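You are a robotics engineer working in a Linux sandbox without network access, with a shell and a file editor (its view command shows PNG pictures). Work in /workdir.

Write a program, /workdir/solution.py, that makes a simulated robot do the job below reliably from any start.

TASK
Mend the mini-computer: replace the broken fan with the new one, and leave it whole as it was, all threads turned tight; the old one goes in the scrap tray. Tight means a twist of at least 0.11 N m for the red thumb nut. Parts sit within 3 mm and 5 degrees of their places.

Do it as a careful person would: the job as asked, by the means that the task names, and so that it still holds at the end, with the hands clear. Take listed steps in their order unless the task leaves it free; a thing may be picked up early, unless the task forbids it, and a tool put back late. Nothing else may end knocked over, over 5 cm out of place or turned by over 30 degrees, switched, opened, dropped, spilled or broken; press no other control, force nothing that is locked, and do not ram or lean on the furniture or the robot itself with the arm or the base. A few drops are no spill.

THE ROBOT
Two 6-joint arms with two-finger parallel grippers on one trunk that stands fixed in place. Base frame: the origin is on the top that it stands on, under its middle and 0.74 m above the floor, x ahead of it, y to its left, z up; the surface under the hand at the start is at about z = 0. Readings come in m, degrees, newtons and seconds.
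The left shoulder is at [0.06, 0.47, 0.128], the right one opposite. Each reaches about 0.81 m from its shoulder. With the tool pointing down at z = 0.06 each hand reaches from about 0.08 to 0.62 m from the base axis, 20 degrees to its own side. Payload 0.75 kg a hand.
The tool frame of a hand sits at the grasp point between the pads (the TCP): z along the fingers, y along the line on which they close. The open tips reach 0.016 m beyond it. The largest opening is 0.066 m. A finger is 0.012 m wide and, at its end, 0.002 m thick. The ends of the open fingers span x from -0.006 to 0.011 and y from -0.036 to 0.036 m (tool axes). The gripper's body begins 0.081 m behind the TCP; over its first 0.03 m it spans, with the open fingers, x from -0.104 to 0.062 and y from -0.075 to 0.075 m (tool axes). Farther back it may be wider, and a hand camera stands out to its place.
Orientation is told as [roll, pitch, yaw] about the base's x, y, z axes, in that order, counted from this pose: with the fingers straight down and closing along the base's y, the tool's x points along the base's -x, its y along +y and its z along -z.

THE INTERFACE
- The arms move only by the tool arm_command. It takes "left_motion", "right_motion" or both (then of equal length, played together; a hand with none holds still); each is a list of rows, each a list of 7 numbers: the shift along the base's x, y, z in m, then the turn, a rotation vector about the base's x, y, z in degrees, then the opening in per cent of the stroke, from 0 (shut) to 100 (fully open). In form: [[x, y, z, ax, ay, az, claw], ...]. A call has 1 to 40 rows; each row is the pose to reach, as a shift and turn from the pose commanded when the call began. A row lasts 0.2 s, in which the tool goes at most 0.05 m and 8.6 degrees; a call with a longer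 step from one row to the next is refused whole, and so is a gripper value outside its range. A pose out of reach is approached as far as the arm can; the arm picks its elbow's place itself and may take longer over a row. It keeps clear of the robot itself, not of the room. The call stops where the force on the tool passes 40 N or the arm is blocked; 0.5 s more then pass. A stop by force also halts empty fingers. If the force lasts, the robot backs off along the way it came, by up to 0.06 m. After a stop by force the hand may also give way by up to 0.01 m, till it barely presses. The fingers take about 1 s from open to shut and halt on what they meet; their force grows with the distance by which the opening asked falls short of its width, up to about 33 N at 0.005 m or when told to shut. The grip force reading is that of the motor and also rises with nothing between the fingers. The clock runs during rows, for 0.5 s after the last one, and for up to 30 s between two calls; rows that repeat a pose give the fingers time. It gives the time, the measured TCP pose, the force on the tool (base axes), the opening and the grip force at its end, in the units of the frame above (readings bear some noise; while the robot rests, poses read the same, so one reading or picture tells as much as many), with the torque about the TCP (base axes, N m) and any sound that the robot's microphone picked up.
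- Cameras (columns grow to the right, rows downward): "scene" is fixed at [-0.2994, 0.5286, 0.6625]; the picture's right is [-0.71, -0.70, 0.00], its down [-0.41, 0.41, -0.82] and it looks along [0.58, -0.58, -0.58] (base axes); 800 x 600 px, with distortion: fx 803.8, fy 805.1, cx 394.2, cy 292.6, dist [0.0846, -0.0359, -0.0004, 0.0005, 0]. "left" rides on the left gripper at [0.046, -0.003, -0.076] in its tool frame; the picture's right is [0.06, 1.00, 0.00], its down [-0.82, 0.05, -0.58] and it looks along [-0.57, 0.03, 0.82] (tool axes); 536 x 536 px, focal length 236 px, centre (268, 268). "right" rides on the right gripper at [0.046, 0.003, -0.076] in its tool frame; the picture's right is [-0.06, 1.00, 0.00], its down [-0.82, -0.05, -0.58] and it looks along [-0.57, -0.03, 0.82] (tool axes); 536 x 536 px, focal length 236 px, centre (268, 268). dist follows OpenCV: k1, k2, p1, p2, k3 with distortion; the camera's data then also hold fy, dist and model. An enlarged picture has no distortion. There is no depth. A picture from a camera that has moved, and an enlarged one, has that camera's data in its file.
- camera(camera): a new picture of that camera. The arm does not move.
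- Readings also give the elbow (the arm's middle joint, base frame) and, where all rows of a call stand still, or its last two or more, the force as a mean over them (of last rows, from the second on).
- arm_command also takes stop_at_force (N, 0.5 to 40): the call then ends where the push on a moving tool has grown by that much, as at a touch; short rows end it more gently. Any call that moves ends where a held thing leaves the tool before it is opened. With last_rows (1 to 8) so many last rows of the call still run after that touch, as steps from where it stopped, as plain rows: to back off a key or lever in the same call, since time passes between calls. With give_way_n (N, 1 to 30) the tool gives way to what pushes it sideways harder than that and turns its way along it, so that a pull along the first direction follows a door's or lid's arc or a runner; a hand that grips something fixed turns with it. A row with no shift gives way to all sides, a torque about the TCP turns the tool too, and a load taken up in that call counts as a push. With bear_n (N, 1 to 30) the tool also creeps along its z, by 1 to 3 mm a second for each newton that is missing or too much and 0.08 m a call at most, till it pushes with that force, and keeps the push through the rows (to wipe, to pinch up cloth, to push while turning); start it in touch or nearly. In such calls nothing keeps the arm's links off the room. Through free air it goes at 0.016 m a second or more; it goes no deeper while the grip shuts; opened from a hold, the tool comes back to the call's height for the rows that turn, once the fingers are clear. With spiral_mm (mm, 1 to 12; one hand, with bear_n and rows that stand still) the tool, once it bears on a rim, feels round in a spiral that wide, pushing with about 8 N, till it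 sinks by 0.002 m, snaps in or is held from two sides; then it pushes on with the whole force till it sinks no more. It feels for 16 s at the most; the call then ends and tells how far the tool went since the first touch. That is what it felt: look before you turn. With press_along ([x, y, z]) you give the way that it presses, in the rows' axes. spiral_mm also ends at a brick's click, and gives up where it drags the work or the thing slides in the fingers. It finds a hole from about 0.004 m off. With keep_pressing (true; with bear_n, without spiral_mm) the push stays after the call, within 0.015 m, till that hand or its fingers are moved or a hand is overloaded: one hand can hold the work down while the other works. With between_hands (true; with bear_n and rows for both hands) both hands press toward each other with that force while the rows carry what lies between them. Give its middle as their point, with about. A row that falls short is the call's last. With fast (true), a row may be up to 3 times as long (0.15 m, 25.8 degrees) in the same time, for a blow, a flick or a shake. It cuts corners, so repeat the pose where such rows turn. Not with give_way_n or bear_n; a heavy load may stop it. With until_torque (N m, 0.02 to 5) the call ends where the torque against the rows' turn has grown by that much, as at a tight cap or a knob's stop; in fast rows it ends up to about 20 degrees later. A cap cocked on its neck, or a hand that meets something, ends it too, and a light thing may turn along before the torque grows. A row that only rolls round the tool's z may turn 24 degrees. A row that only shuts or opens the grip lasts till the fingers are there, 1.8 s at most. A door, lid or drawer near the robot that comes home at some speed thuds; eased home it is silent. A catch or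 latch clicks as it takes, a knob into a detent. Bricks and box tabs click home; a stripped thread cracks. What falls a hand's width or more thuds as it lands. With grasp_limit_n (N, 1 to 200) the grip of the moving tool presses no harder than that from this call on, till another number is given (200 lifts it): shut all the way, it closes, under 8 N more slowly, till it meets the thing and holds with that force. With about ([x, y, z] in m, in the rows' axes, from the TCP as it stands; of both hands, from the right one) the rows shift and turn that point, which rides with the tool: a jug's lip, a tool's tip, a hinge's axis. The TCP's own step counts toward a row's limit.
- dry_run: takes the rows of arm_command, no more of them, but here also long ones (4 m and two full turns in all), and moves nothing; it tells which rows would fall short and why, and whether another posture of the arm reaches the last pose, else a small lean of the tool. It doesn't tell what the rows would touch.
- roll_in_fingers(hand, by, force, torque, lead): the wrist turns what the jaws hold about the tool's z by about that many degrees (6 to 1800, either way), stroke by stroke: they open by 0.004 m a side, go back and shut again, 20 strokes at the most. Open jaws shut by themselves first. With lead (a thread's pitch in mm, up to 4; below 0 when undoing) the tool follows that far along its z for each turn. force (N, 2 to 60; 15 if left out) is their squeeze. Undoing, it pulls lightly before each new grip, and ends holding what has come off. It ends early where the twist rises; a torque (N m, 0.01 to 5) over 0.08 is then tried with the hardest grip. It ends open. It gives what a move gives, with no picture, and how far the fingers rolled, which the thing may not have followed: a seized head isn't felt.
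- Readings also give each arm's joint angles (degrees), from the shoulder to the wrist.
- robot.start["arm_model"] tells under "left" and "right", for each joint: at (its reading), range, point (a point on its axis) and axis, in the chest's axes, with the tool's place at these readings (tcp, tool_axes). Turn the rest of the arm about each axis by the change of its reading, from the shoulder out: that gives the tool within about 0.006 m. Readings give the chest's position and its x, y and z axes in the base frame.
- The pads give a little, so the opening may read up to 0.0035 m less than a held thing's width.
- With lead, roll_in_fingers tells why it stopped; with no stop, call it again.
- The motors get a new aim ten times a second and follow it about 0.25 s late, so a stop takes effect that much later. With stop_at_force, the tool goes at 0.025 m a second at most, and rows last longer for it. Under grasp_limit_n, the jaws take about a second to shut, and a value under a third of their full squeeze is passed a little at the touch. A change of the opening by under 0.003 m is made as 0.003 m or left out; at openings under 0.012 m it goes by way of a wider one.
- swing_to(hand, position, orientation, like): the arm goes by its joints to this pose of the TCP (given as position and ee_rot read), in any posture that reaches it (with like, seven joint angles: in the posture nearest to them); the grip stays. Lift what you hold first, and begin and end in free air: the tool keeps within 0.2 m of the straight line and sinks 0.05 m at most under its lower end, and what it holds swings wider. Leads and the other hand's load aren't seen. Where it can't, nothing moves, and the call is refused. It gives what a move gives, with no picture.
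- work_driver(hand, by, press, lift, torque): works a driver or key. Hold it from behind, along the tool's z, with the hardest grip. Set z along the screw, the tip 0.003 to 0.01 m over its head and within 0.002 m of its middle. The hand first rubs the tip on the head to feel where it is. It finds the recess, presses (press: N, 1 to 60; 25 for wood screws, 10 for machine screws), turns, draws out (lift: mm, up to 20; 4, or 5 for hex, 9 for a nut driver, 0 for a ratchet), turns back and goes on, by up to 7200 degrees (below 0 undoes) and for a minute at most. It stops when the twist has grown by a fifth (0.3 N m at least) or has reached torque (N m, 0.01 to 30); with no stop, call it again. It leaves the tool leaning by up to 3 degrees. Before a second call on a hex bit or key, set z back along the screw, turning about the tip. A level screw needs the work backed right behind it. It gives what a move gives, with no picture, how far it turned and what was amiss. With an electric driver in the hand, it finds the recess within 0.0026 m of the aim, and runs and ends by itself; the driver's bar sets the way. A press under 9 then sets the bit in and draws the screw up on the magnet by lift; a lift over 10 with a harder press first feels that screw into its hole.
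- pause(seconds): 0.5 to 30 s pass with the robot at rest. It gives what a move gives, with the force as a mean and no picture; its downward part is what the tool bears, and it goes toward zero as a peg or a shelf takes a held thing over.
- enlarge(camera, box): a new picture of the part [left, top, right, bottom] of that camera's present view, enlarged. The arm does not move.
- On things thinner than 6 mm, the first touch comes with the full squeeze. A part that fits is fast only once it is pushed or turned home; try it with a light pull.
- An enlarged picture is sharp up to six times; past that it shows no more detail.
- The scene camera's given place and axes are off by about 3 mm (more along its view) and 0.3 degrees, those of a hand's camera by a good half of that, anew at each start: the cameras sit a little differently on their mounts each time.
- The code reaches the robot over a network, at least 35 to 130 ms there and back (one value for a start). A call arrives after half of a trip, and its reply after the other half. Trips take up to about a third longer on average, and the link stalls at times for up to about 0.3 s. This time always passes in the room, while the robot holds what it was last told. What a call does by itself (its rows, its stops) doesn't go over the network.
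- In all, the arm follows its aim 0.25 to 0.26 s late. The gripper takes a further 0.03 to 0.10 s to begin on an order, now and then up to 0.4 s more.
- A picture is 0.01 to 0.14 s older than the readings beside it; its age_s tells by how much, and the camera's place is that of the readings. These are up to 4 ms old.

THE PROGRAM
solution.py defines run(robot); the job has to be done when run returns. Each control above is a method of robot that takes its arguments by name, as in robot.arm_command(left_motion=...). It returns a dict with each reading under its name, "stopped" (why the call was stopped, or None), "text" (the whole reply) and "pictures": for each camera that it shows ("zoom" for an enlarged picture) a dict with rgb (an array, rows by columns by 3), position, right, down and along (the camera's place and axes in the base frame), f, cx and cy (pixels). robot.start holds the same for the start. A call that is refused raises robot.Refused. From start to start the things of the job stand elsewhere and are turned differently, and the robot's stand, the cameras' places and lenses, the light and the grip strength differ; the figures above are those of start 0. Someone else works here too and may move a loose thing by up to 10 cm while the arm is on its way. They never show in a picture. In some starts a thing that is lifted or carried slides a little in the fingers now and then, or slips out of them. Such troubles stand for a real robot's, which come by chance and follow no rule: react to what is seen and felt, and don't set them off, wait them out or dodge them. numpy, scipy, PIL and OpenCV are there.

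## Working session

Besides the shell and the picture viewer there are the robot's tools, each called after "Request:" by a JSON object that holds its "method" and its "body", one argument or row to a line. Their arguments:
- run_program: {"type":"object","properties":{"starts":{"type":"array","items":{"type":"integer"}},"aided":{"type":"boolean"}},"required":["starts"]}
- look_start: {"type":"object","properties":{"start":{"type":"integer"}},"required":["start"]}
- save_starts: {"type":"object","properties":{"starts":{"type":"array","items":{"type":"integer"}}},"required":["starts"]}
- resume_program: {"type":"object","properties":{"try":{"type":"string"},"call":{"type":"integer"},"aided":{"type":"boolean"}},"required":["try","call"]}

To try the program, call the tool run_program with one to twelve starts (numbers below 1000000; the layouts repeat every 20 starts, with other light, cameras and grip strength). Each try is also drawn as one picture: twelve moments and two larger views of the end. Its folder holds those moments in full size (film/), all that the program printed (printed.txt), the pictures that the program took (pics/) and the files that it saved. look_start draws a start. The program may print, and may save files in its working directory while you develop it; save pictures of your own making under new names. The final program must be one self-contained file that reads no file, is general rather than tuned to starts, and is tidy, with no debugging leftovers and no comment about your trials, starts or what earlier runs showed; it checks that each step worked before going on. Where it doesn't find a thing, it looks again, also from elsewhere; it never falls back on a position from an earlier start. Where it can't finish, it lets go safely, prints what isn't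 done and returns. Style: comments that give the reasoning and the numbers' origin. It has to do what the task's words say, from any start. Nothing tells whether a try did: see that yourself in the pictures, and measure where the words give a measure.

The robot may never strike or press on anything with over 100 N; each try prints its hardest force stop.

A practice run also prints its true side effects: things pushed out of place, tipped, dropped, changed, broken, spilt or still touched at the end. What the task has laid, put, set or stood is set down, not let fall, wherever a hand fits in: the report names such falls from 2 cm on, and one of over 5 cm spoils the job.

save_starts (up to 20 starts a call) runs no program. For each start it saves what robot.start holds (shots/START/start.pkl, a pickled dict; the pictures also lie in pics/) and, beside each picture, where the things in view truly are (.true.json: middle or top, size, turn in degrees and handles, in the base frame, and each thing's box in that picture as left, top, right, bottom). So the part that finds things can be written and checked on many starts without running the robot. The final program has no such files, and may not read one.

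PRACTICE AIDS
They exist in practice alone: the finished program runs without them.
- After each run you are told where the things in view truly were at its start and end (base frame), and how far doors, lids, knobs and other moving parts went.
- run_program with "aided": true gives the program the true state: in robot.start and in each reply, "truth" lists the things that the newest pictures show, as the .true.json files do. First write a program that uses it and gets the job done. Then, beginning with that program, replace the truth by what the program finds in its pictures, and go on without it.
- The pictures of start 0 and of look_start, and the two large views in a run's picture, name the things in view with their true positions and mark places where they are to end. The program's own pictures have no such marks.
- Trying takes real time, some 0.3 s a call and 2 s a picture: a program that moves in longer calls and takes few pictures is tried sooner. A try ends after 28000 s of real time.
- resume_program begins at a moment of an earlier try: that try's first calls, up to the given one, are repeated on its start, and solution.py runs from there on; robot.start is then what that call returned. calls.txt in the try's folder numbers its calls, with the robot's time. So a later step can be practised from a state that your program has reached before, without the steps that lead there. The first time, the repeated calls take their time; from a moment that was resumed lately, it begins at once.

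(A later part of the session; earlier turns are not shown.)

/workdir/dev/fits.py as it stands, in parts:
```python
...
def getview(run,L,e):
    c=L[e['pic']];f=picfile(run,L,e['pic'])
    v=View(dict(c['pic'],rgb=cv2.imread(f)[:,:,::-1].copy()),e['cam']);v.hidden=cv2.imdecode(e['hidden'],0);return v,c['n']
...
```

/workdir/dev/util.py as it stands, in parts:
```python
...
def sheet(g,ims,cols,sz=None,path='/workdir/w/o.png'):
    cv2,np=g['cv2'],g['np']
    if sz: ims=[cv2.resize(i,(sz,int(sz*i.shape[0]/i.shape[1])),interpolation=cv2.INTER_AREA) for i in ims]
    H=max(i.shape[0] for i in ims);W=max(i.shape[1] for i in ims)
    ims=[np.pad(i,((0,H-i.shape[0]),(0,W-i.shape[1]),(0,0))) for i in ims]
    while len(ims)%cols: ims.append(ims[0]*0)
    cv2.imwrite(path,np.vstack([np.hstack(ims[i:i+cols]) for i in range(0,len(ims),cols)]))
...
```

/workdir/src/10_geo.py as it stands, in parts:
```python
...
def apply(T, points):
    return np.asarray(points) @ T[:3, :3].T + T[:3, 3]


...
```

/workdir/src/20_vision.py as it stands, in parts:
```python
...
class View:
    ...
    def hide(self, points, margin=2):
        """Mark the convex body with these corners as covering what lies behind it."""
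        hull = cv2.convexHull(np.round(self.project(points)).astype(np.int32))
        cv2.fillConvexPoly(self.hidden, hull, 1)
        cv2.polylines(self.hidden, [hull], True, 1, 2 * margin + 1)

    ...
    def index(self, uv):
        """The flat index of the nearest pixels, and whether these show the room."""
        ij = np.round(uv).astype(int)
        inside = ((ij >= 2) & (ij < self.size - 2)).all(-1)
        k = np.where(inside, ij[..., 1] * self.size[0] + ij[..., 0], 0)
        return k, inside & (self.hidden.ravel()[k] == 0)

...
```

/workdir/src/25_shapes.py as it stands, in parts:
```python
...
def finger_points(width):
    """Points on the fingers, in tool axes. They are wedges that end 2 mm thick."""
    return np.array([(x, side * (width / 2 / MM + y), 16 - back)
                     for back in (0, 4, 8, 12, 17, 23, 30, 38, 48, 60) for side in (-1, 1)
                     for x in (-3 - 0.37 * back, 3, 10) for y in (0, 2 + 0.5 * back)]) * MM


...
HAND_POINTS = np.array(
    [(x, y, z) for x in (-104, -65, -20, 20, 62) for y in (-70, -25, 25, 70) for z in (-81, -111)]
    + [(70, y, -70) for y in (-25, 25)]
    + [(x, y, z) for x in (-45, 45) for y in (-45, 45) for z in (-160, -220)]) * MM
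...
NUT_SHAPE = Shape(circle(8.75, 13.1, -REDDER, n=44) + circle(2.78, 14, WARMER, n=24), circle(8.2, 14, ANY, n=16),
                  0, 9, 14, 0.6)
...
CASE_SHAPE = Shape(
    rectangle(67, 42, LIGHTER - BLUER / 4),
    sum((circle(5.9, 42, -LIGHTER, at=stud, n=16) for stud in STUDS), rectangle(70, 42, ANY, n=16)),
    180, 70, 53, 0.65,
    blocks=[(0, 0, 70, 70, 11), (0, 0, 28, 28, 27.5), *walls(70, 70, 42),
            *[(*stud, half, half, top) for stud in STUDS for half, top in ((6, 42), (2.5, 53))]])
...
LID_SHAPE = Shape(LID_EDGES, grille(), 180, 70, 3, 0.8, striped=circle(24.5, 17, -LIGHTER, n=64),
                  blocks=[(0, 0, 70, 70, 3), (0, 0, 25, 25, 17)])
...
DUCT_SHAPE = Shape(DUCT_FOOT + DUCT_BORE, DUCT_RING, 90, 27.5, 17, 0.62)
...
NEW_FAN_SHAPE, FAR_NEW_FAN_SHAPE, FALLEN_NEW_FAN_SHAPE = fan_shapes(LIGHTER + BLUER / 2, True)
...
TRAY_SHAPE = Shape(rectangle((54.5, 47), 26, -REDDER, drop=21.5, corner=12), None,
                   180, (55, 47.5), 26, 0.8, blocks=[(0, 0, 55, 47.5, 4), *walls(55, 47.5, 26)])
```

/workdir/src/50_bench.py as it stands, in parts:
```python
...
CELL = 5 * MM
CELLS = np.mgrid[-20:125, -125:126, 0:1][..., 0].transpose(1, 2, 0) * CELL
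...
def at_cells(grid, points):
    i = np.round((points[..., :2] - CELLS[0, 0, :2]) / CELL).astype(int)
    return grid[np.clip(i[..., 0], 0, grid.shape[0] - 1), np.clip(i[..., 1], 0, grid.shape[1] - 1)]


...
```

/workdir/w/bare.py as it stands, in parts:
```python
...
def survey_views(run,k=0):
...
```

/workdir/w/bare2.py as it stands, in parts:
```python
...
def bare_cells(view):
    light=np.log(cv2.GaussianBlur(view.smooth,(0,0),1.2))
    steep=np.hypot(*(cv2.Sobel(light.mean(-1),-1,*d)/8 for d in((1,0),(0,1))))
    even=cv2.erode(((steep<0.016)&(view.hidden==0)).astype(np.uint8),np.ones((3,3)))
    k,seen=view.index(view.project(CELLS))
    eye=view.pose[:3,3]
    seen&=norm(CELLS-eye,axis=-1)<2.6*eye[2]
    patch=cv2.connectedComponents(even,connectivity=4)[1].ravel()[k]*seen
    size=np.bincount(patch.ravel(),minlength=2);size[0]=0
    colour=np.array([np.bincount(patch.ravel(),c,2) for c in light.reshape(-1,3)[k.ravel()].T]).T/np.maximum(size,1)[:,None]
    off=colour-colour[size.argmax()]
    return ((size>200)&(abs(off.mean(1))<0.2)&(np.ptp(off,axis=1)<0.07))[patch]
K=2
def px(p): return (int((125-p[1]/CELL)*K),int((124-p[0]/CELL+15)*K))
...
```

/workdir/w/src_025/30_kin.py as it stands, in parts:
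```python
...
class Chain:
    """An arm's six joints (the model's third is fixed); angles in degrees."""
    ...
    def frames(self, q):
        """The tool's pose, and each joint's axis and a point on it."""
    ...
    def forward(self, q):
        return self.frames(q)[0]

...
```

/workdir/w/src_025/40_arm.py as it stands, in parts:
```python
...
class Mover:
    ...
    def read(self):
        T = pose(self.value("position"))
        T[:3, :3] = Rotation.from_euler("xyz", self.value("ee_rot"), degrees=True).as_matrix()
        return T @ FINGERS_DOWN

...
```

View /workdir/w/o.png

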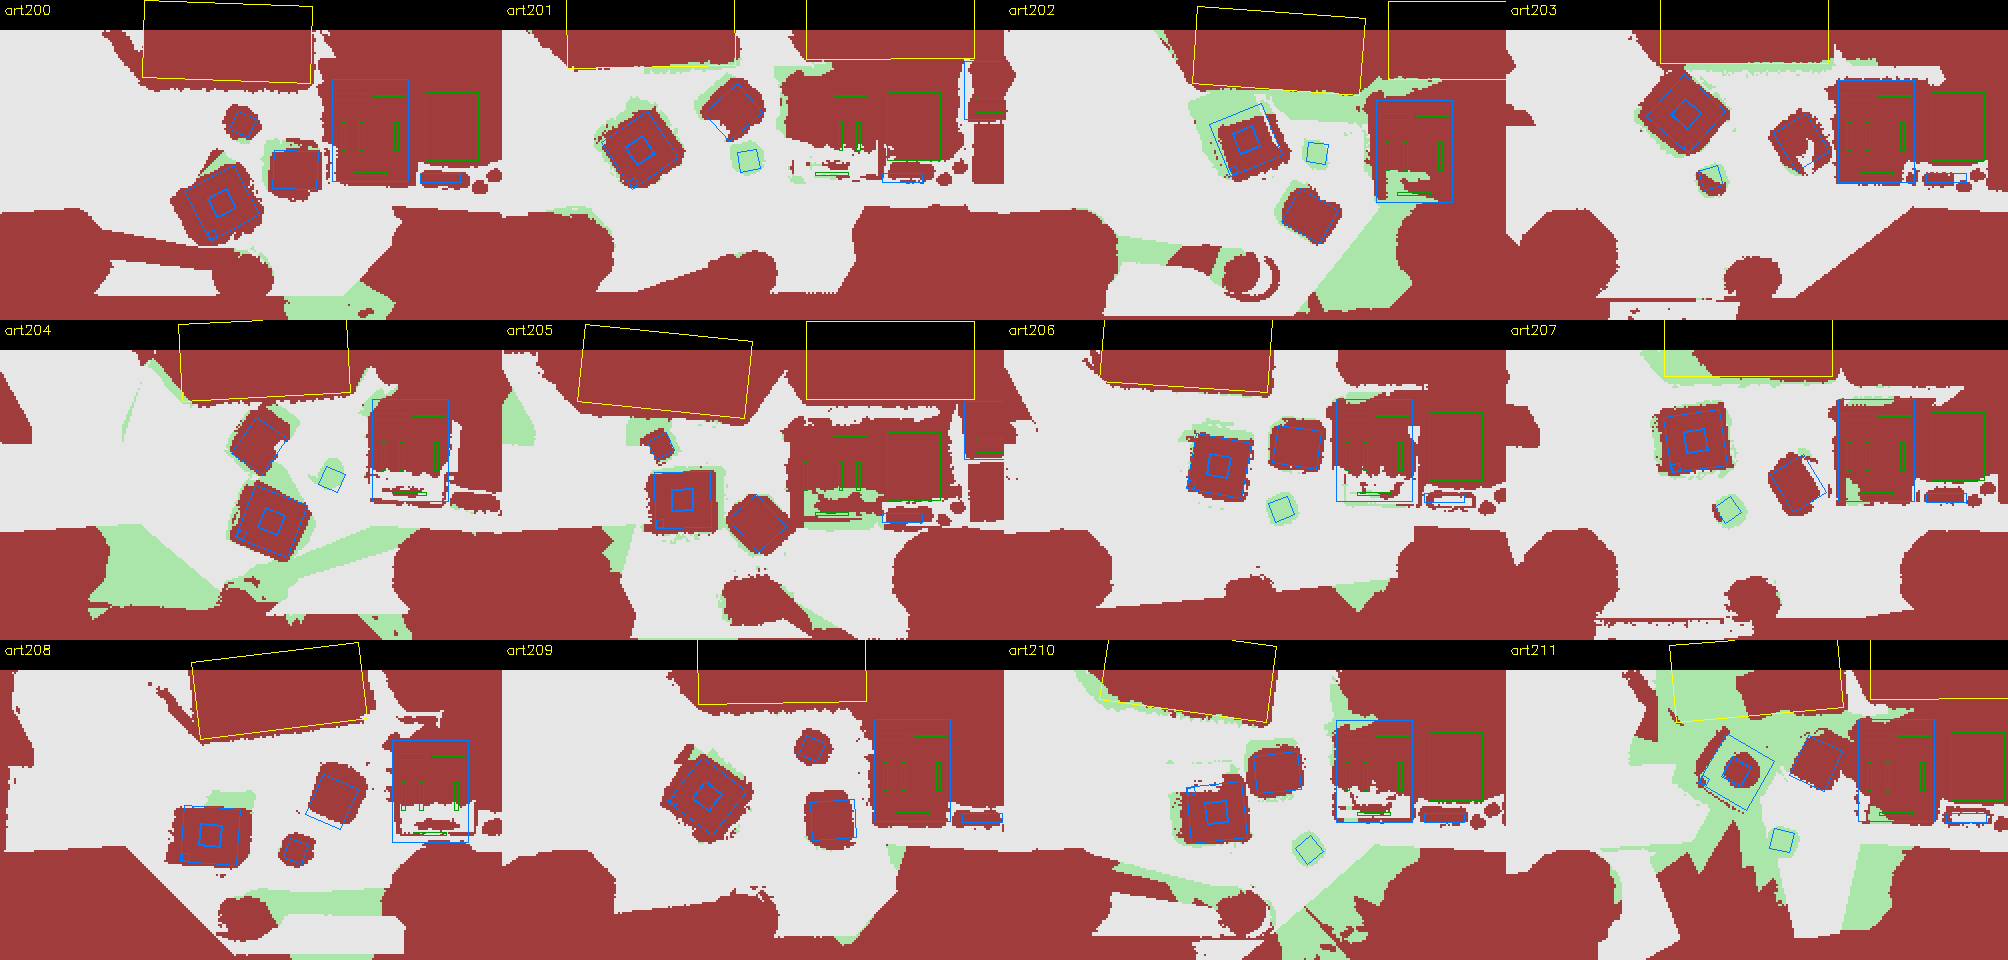

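```bash
cd /workdir && export OMP_NUM_THREADS=1 OPENBLAS_NUM_THREADS=1 && python3 - <<'E'
s=open('w/bare2.py').read()
a=s.index("    size=np.bincount");b=s.index("K=2")
s=s[:a]+'''    size=np.bincount(patch.ravel(),minlength=2);size[0]=0
    colour=light.reshape(-1,3)[k]
    off=colour-np.median(colour[patch==size.argmax()],axis=0)
    return (size[patch]>200)&(abs(off.mean(-1))<0.4)&(np.ptp(off,axis=-1)<0.15)
'''+s[b:]
open('w/bare2.py','w').write(s)
E
cat > w/trav.py <<'E'
import sys;sys.path.insert(0,'/workdir/w');sys.path.insert(0,'/workdir/dev')
from bare2 import *
SH=dict(lid=LID_SHAPE,nut=NUT_SHAPE,fan=NEW_FAN_SHAPE,duct=DUCT_SHAPE)
def tallmap(strange,slope,margin,op):
    s=strange.astype(np.uint8)
    if op: s=cv2.morphologyEx(s,cv2.MORPH_OPEN,np.ones((op,op)))
    d=(cv2.distanceTransform(s,cv2.DIST_L2,5)-cv2.distanceTransform(1-s,cv2.DIST_L2,5))*CELL
    return np.clip(slope*(d+margin),0,.27)
MODELS=[(3,.02,7),(2,.02,7),(1.5,.03,7),(3,.0,7)]
res=[]
for run in sys.argv[1:]:
    V,L=survey_views(run);st=[e for e in L if e['kind']=='init'][0]['start']
    ch={s:Chain(st['arm_model'][s],np.array(st['chest position'])) for s in('left','right')}
    strange=~np.any([bare_cells(v) for v in V],0);done=set();grp=[];arms=None;tall=None;n=0
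    for i,e in enumerate(L):
        if e['kind']=='map':
            for k,T in e['poses'].items():
                sh=CASE_SHAPE if 'case' in k else TRAY_SHAPE if 'tray' in k else SH[k[:-1].split()[-1]]
                strange&=~(abs(apply(inv(T),CELLS)[...,:2])<sh.body.max(0)[:2]+.03).all(-1)
            tall=None
        if e['kind']=='fit' and e['where'].endswith('overlook/look') and e['pic'] not in done:
            done.add(e['pic']);strange&=~bare_cells(getview(run,L,e)[0]);tall=None
        if e['kind']=='call': arms=e.get('arms',arms);n=e['n']
        if e['kind']=='drive' and e['where'].endswith('travel') and (not grp or grp[0]['where']==e['where']): grp.append(e);ga=arms;continue
        if grp and (e['kind']=='drive' or e['kind']=='fit'):
            side=grp[0]['side'];q0,q1=grp[0]['q0'],grp[-1]['q'];used=max([g['T'][2,3] for g in grp]+[grp[0]['T0'][2,3]]);A=ga[side];w=grp[0]['where'];grp=[]
            if used>.185: continue
            if tall is None: tall=[tallmap(strange,*m) for m in MODELS]
            pts=np.vstack([finger_points(.06),HAND_POINTS]+([apply(A['grip'],SH[A['load'].split()[-1]].cloud)] if A['load'] else []))
            need=np.zeros(len(MODELS))
            for q in np.linspace(q0,q1,10):
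                T=ch[side].forward(q);at=apply(T,pts)
                need=np.maximum(need,[T[2,3]+(at_cells(t,at)-at[:,2]).max()+.014 for t in tall])
            need=np.minimum(need,.19);res.append((bool(A['load']),used,*need))
            if A['load'] and need[0]>used+.04: print(run,n,w[-30:],side,A['load'],np.round(ch[side].forward(q0)[:2,3]*1e3),np.round(ch[side].forward(q1)[:2,3]*1e3),'used %.0f'%(used*1e3),np.round(need*1e3))
r=np.array(res)
for l in(0,1):
    x=r[r[:,0]==l];print('load',l,len(x),'used',x[:,1].mean().round(3),'raised>2cm',(x[:,2:]>x[:,1:2]+.02).mean(0).round(2),'mean',np.maximum(x[:,2:],x[:,1:2]).mean(0).round(3))
E
python3 w/bare2.py 30 025_start{102,103,105,107,110,111,112,114,115,116,117,119} & python3 w/trav.py 025_start{102,103,105,107,110,111,112,114,115,116,117,119} 027_start211; wait
```

```text
025_start102 158 remove/unscrew/set_down/travel left thumb nut [383. 101.] [470. 245.] used 91 [190. 130.  95. 169.]
025_start102 626 screw_on/enter/travel left thumb nut [471. 244.] [383. 105.] used 97 [183.  99.  72. 123.]
025_start103 173 remove/unscrew/set_down/travel left thumb nut [492. 188.] [509. 308.] used 95 [190. 140. 105. 181.]
025_start103 651 fit/enter/aim/travel left lid [463. 188.] [438. 183.] used 90 [133.  99.  99.  73.]
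025_start103 686 screw_on/enter/travel left thumb nut [511. 309.] [492. 192.] used 97 [190. 123.  91. 156.]
025_start111 339 move/put_aside/set_down/travel left lid [365.  44.] [295. 303.] used 88 [190. 147. 132. 147.]
025_start111 554 fit/enter/aim/travel left lid [295. 304.] [315.  31.] used 89 [190. 142. 129. 138.]
025_start112 310 remove/unscrew/set_down/travel left thumb nut [364.  31.] [335. 250.] used 94 [144.  74.  54.  84.]
025_start112 520 fit/enter/travel left air duct [406. 322.] [321.  98.] used 97 [163.  86.  63. 103.]
025_start116 143 remove/unscrew/set_down/travel left thumb nut [421. 144.] [480. 245.] used 93 [169.  90.  65. 109.]
025_start116 630 screw_on/enter/travel left thumb nut [482. 245.] [420. 140.] used 99 [159.  84.  61.  99.]
025_start117 141 remove/unscrew/set_down/travel left thumb nut [433.  51.] [310. 226.] used 94 [169.  89.  64. 109.]
025_start117 349 move/put_aside/set_down/travel left lid [350.  57.] [380. 372.] used 93 [186. 136. 126. 126.]
025_start117 571 fit/enter/aim/travel left lid [381. 372.] [343.  10.] used 89 [190. 152. 137. 152.]
025_start117 612 screw_on/enter/travel left thumb nut [310. 223.] [430.  49.] used 97 [190. 113.  82. 145.]
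025_start119 202 remove/unscrew/set_down/travel left thumb nut [491. 168.] [344.  85.] used 96 [190. 152. 115. 190.]
025_start119 615 fit/enter/aim/travel left lid [247. 198.] [472. 193.] used 92 [164.  89.  82. 104.]
025_start119 619 fit/enter/aim/travel left lid [470. 191.] [455. 211.] used 91 [149.  79.  75.  89.]
load 0 234 used 0.16 raised>2cm [0.02 0.   0.   0.  ] mean [0.16 0.16 0.16 0.16]
load 1 170 used 0.09 raised>2cm [0.13 0.05 0.02 0.06] mean [0.1  0.09 0.09 0.09]
```

View /workdir/w/o.png

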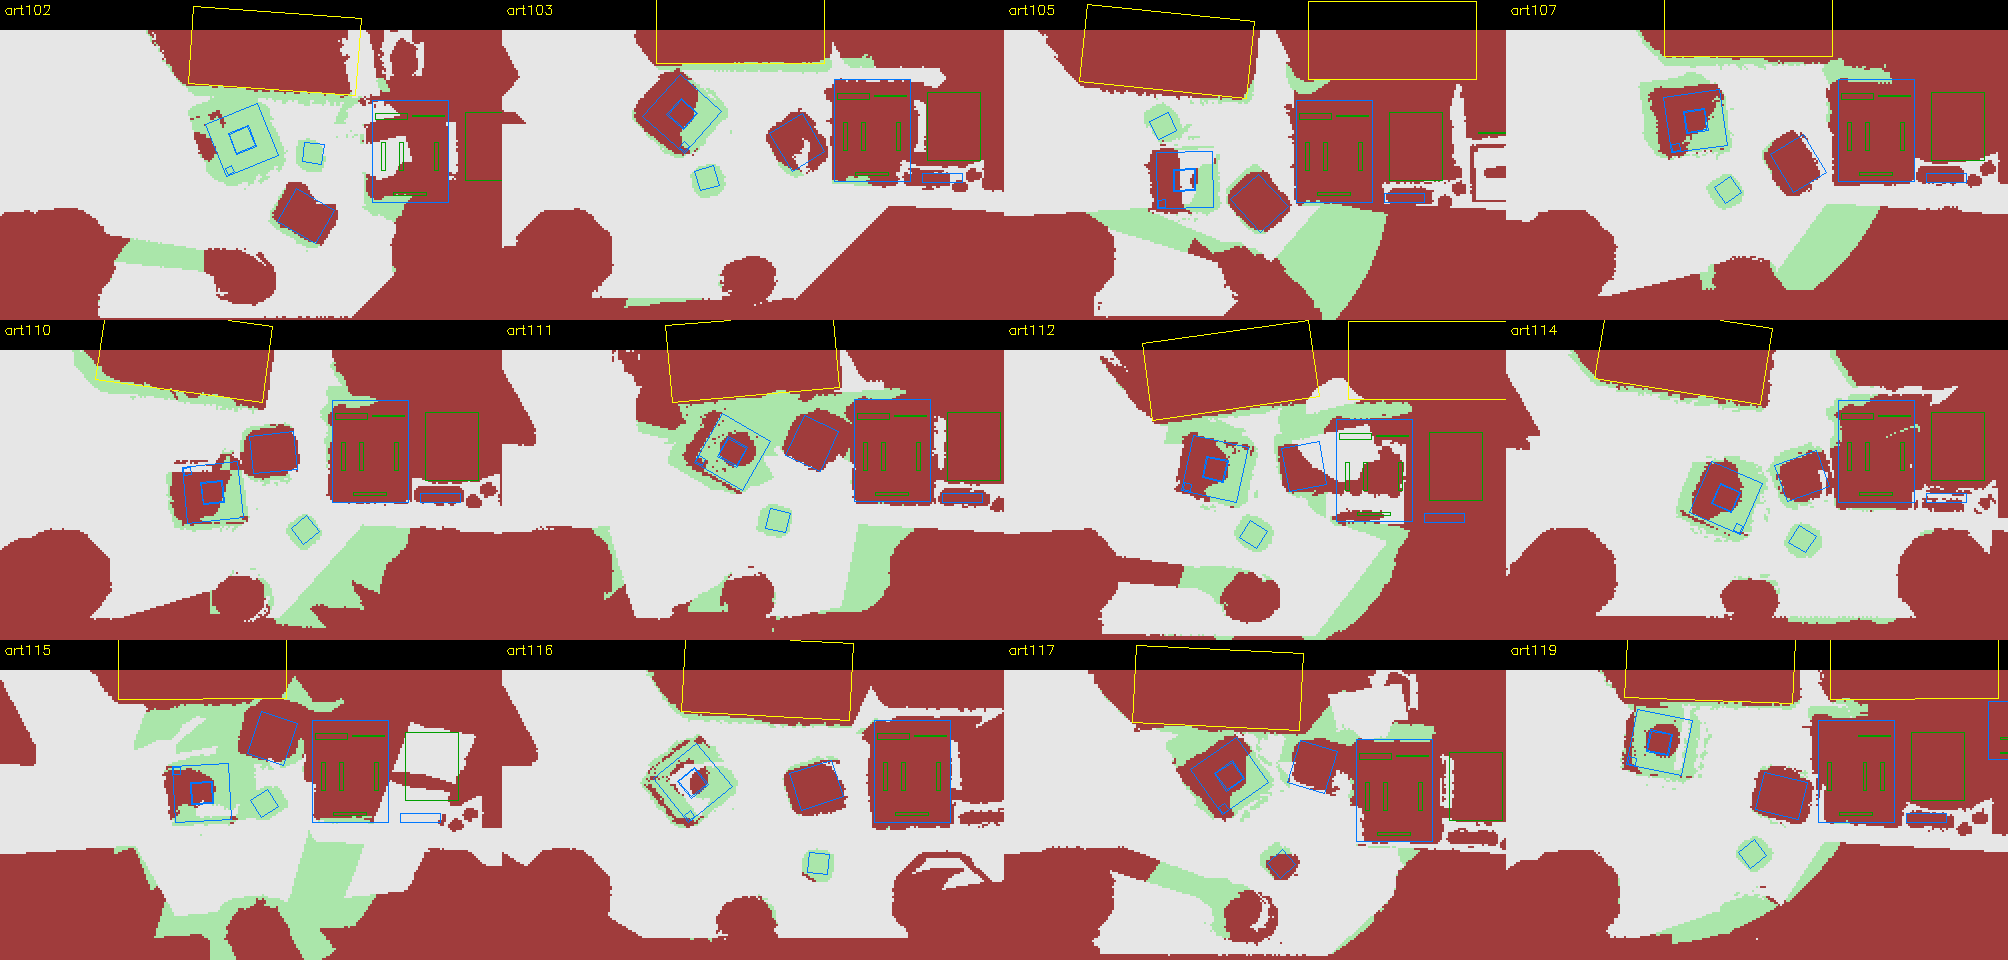

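```bash
cd /workdir && export OMP_NUM_THREADS=1 OPENBLAS_NUM_THREADS=1 && python3 - <<'E'
s=open('w/bare2.py').read()
a=s.index("    size=np.bincount");b=s.index("K=2")
s=s[:a]+'''    size=np.bincount(patch.ravel(),minlength=2);size[0]=0
    colour=light.reshape(-1,3)[k]
    off=colour-np.median(colour[patch==size.argmax()],axis=0)
    alike=abs(np.bincount(patch.ravel(),off.mean(-1).ravel(),2))<0.2*size
    return (alike&(size>200))[patch]&(np.ptp(off,axis=-1)<0.12)
'''+s[b:]
open('w/bare2.py','w').write(s)
E
python3 w/bare2.py 30 025_start{102,103,105,107,110,111,112,114,115,116,117,119} 027_start{200,201,204,211}
```

```text
(no output)
```

View /workdir/w/o.png

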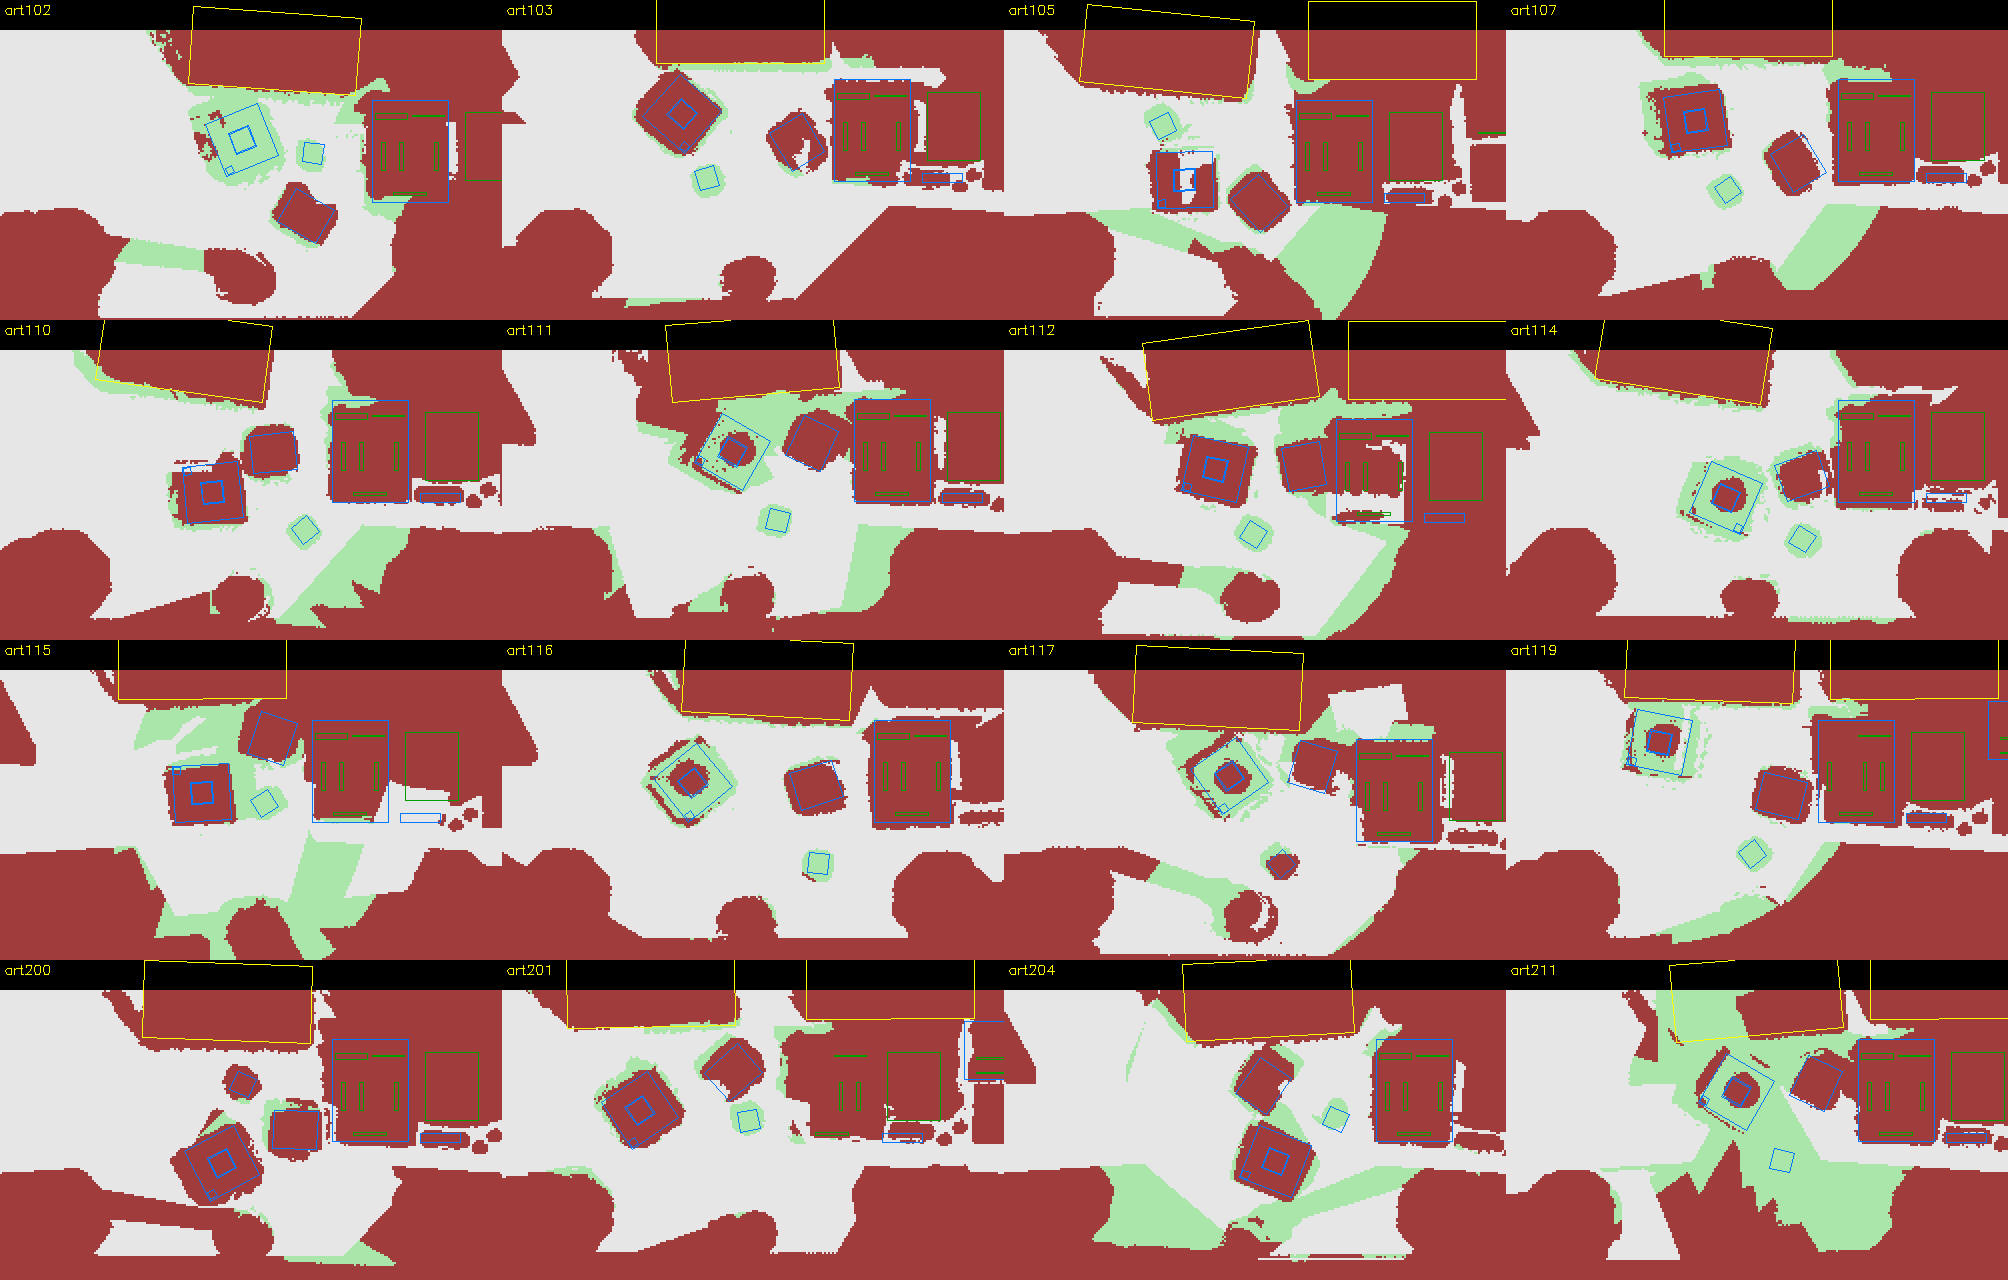

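```bash
cd /workdir && export OMP_NUM_THREADS=1 OPENBLAS_NUM_THREADS=1 && cat > w/armmask.py <<'E'
import sys;sys.path.insert(0,'/workdir/w');sys.path.insert(0,'/workdir/dev')
from bare import *
CUBE=np.mgrid[-1:2:2,-1:2:2,-1:2:2].reshape(3,-1).T
def mask(v,L):
    st=[e for e in L if e['kind']=='init'][0]['start'];i=v.data['id'];rd=[x['r'] for x in L[:i] if x['kind']=='call' and 'left_position' in x['r']][-1]
    for s in('left','right'):
        ch=Chain(st['arm_model'][s],np.array(st['chest position']));T,ax,pts=ch.frames(np.array(rd[s+'_joint angles'])[ch.used])
        for a,b in zip(pts[1:],pts[2:]): v.hide(np.vstack([a+.04*CUBE,b+.04*CUBE]))
        v.hide(apply(T,HAND_POINTS))
    return pts
if __name__=='__main__':
    ims=[]
    for run in sys.argv[1:]:
        V,L=survey_views(run);v=V[0];pts=mask(v,L);im=v.data['rgb'][:,:,::-1].copy();im[v.hidden>0,2]=np.minimum(im[v.hidden>0,2].astype(int)+70,255)
        ims.append(cv2.resize(im,(480,360),interpolation=cv2.INTER_AREA))
    print(pts);sheet(G,ims,4)
E
python3 w/armmask.py 025_start{102,105,111,112,115,117} 027_start{200,201,202,205,209,211}
```

```text
[[ 0.06 -0.47  0.08]
 [ 0.06 -0.47  0.13]
 [ 0.   -0.48  0.43]
 [ 0.2  -0.44  0.45]
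 [ 0.3  -0.42  0.46]
 [ 0.3  -0.42  0.35]]
```

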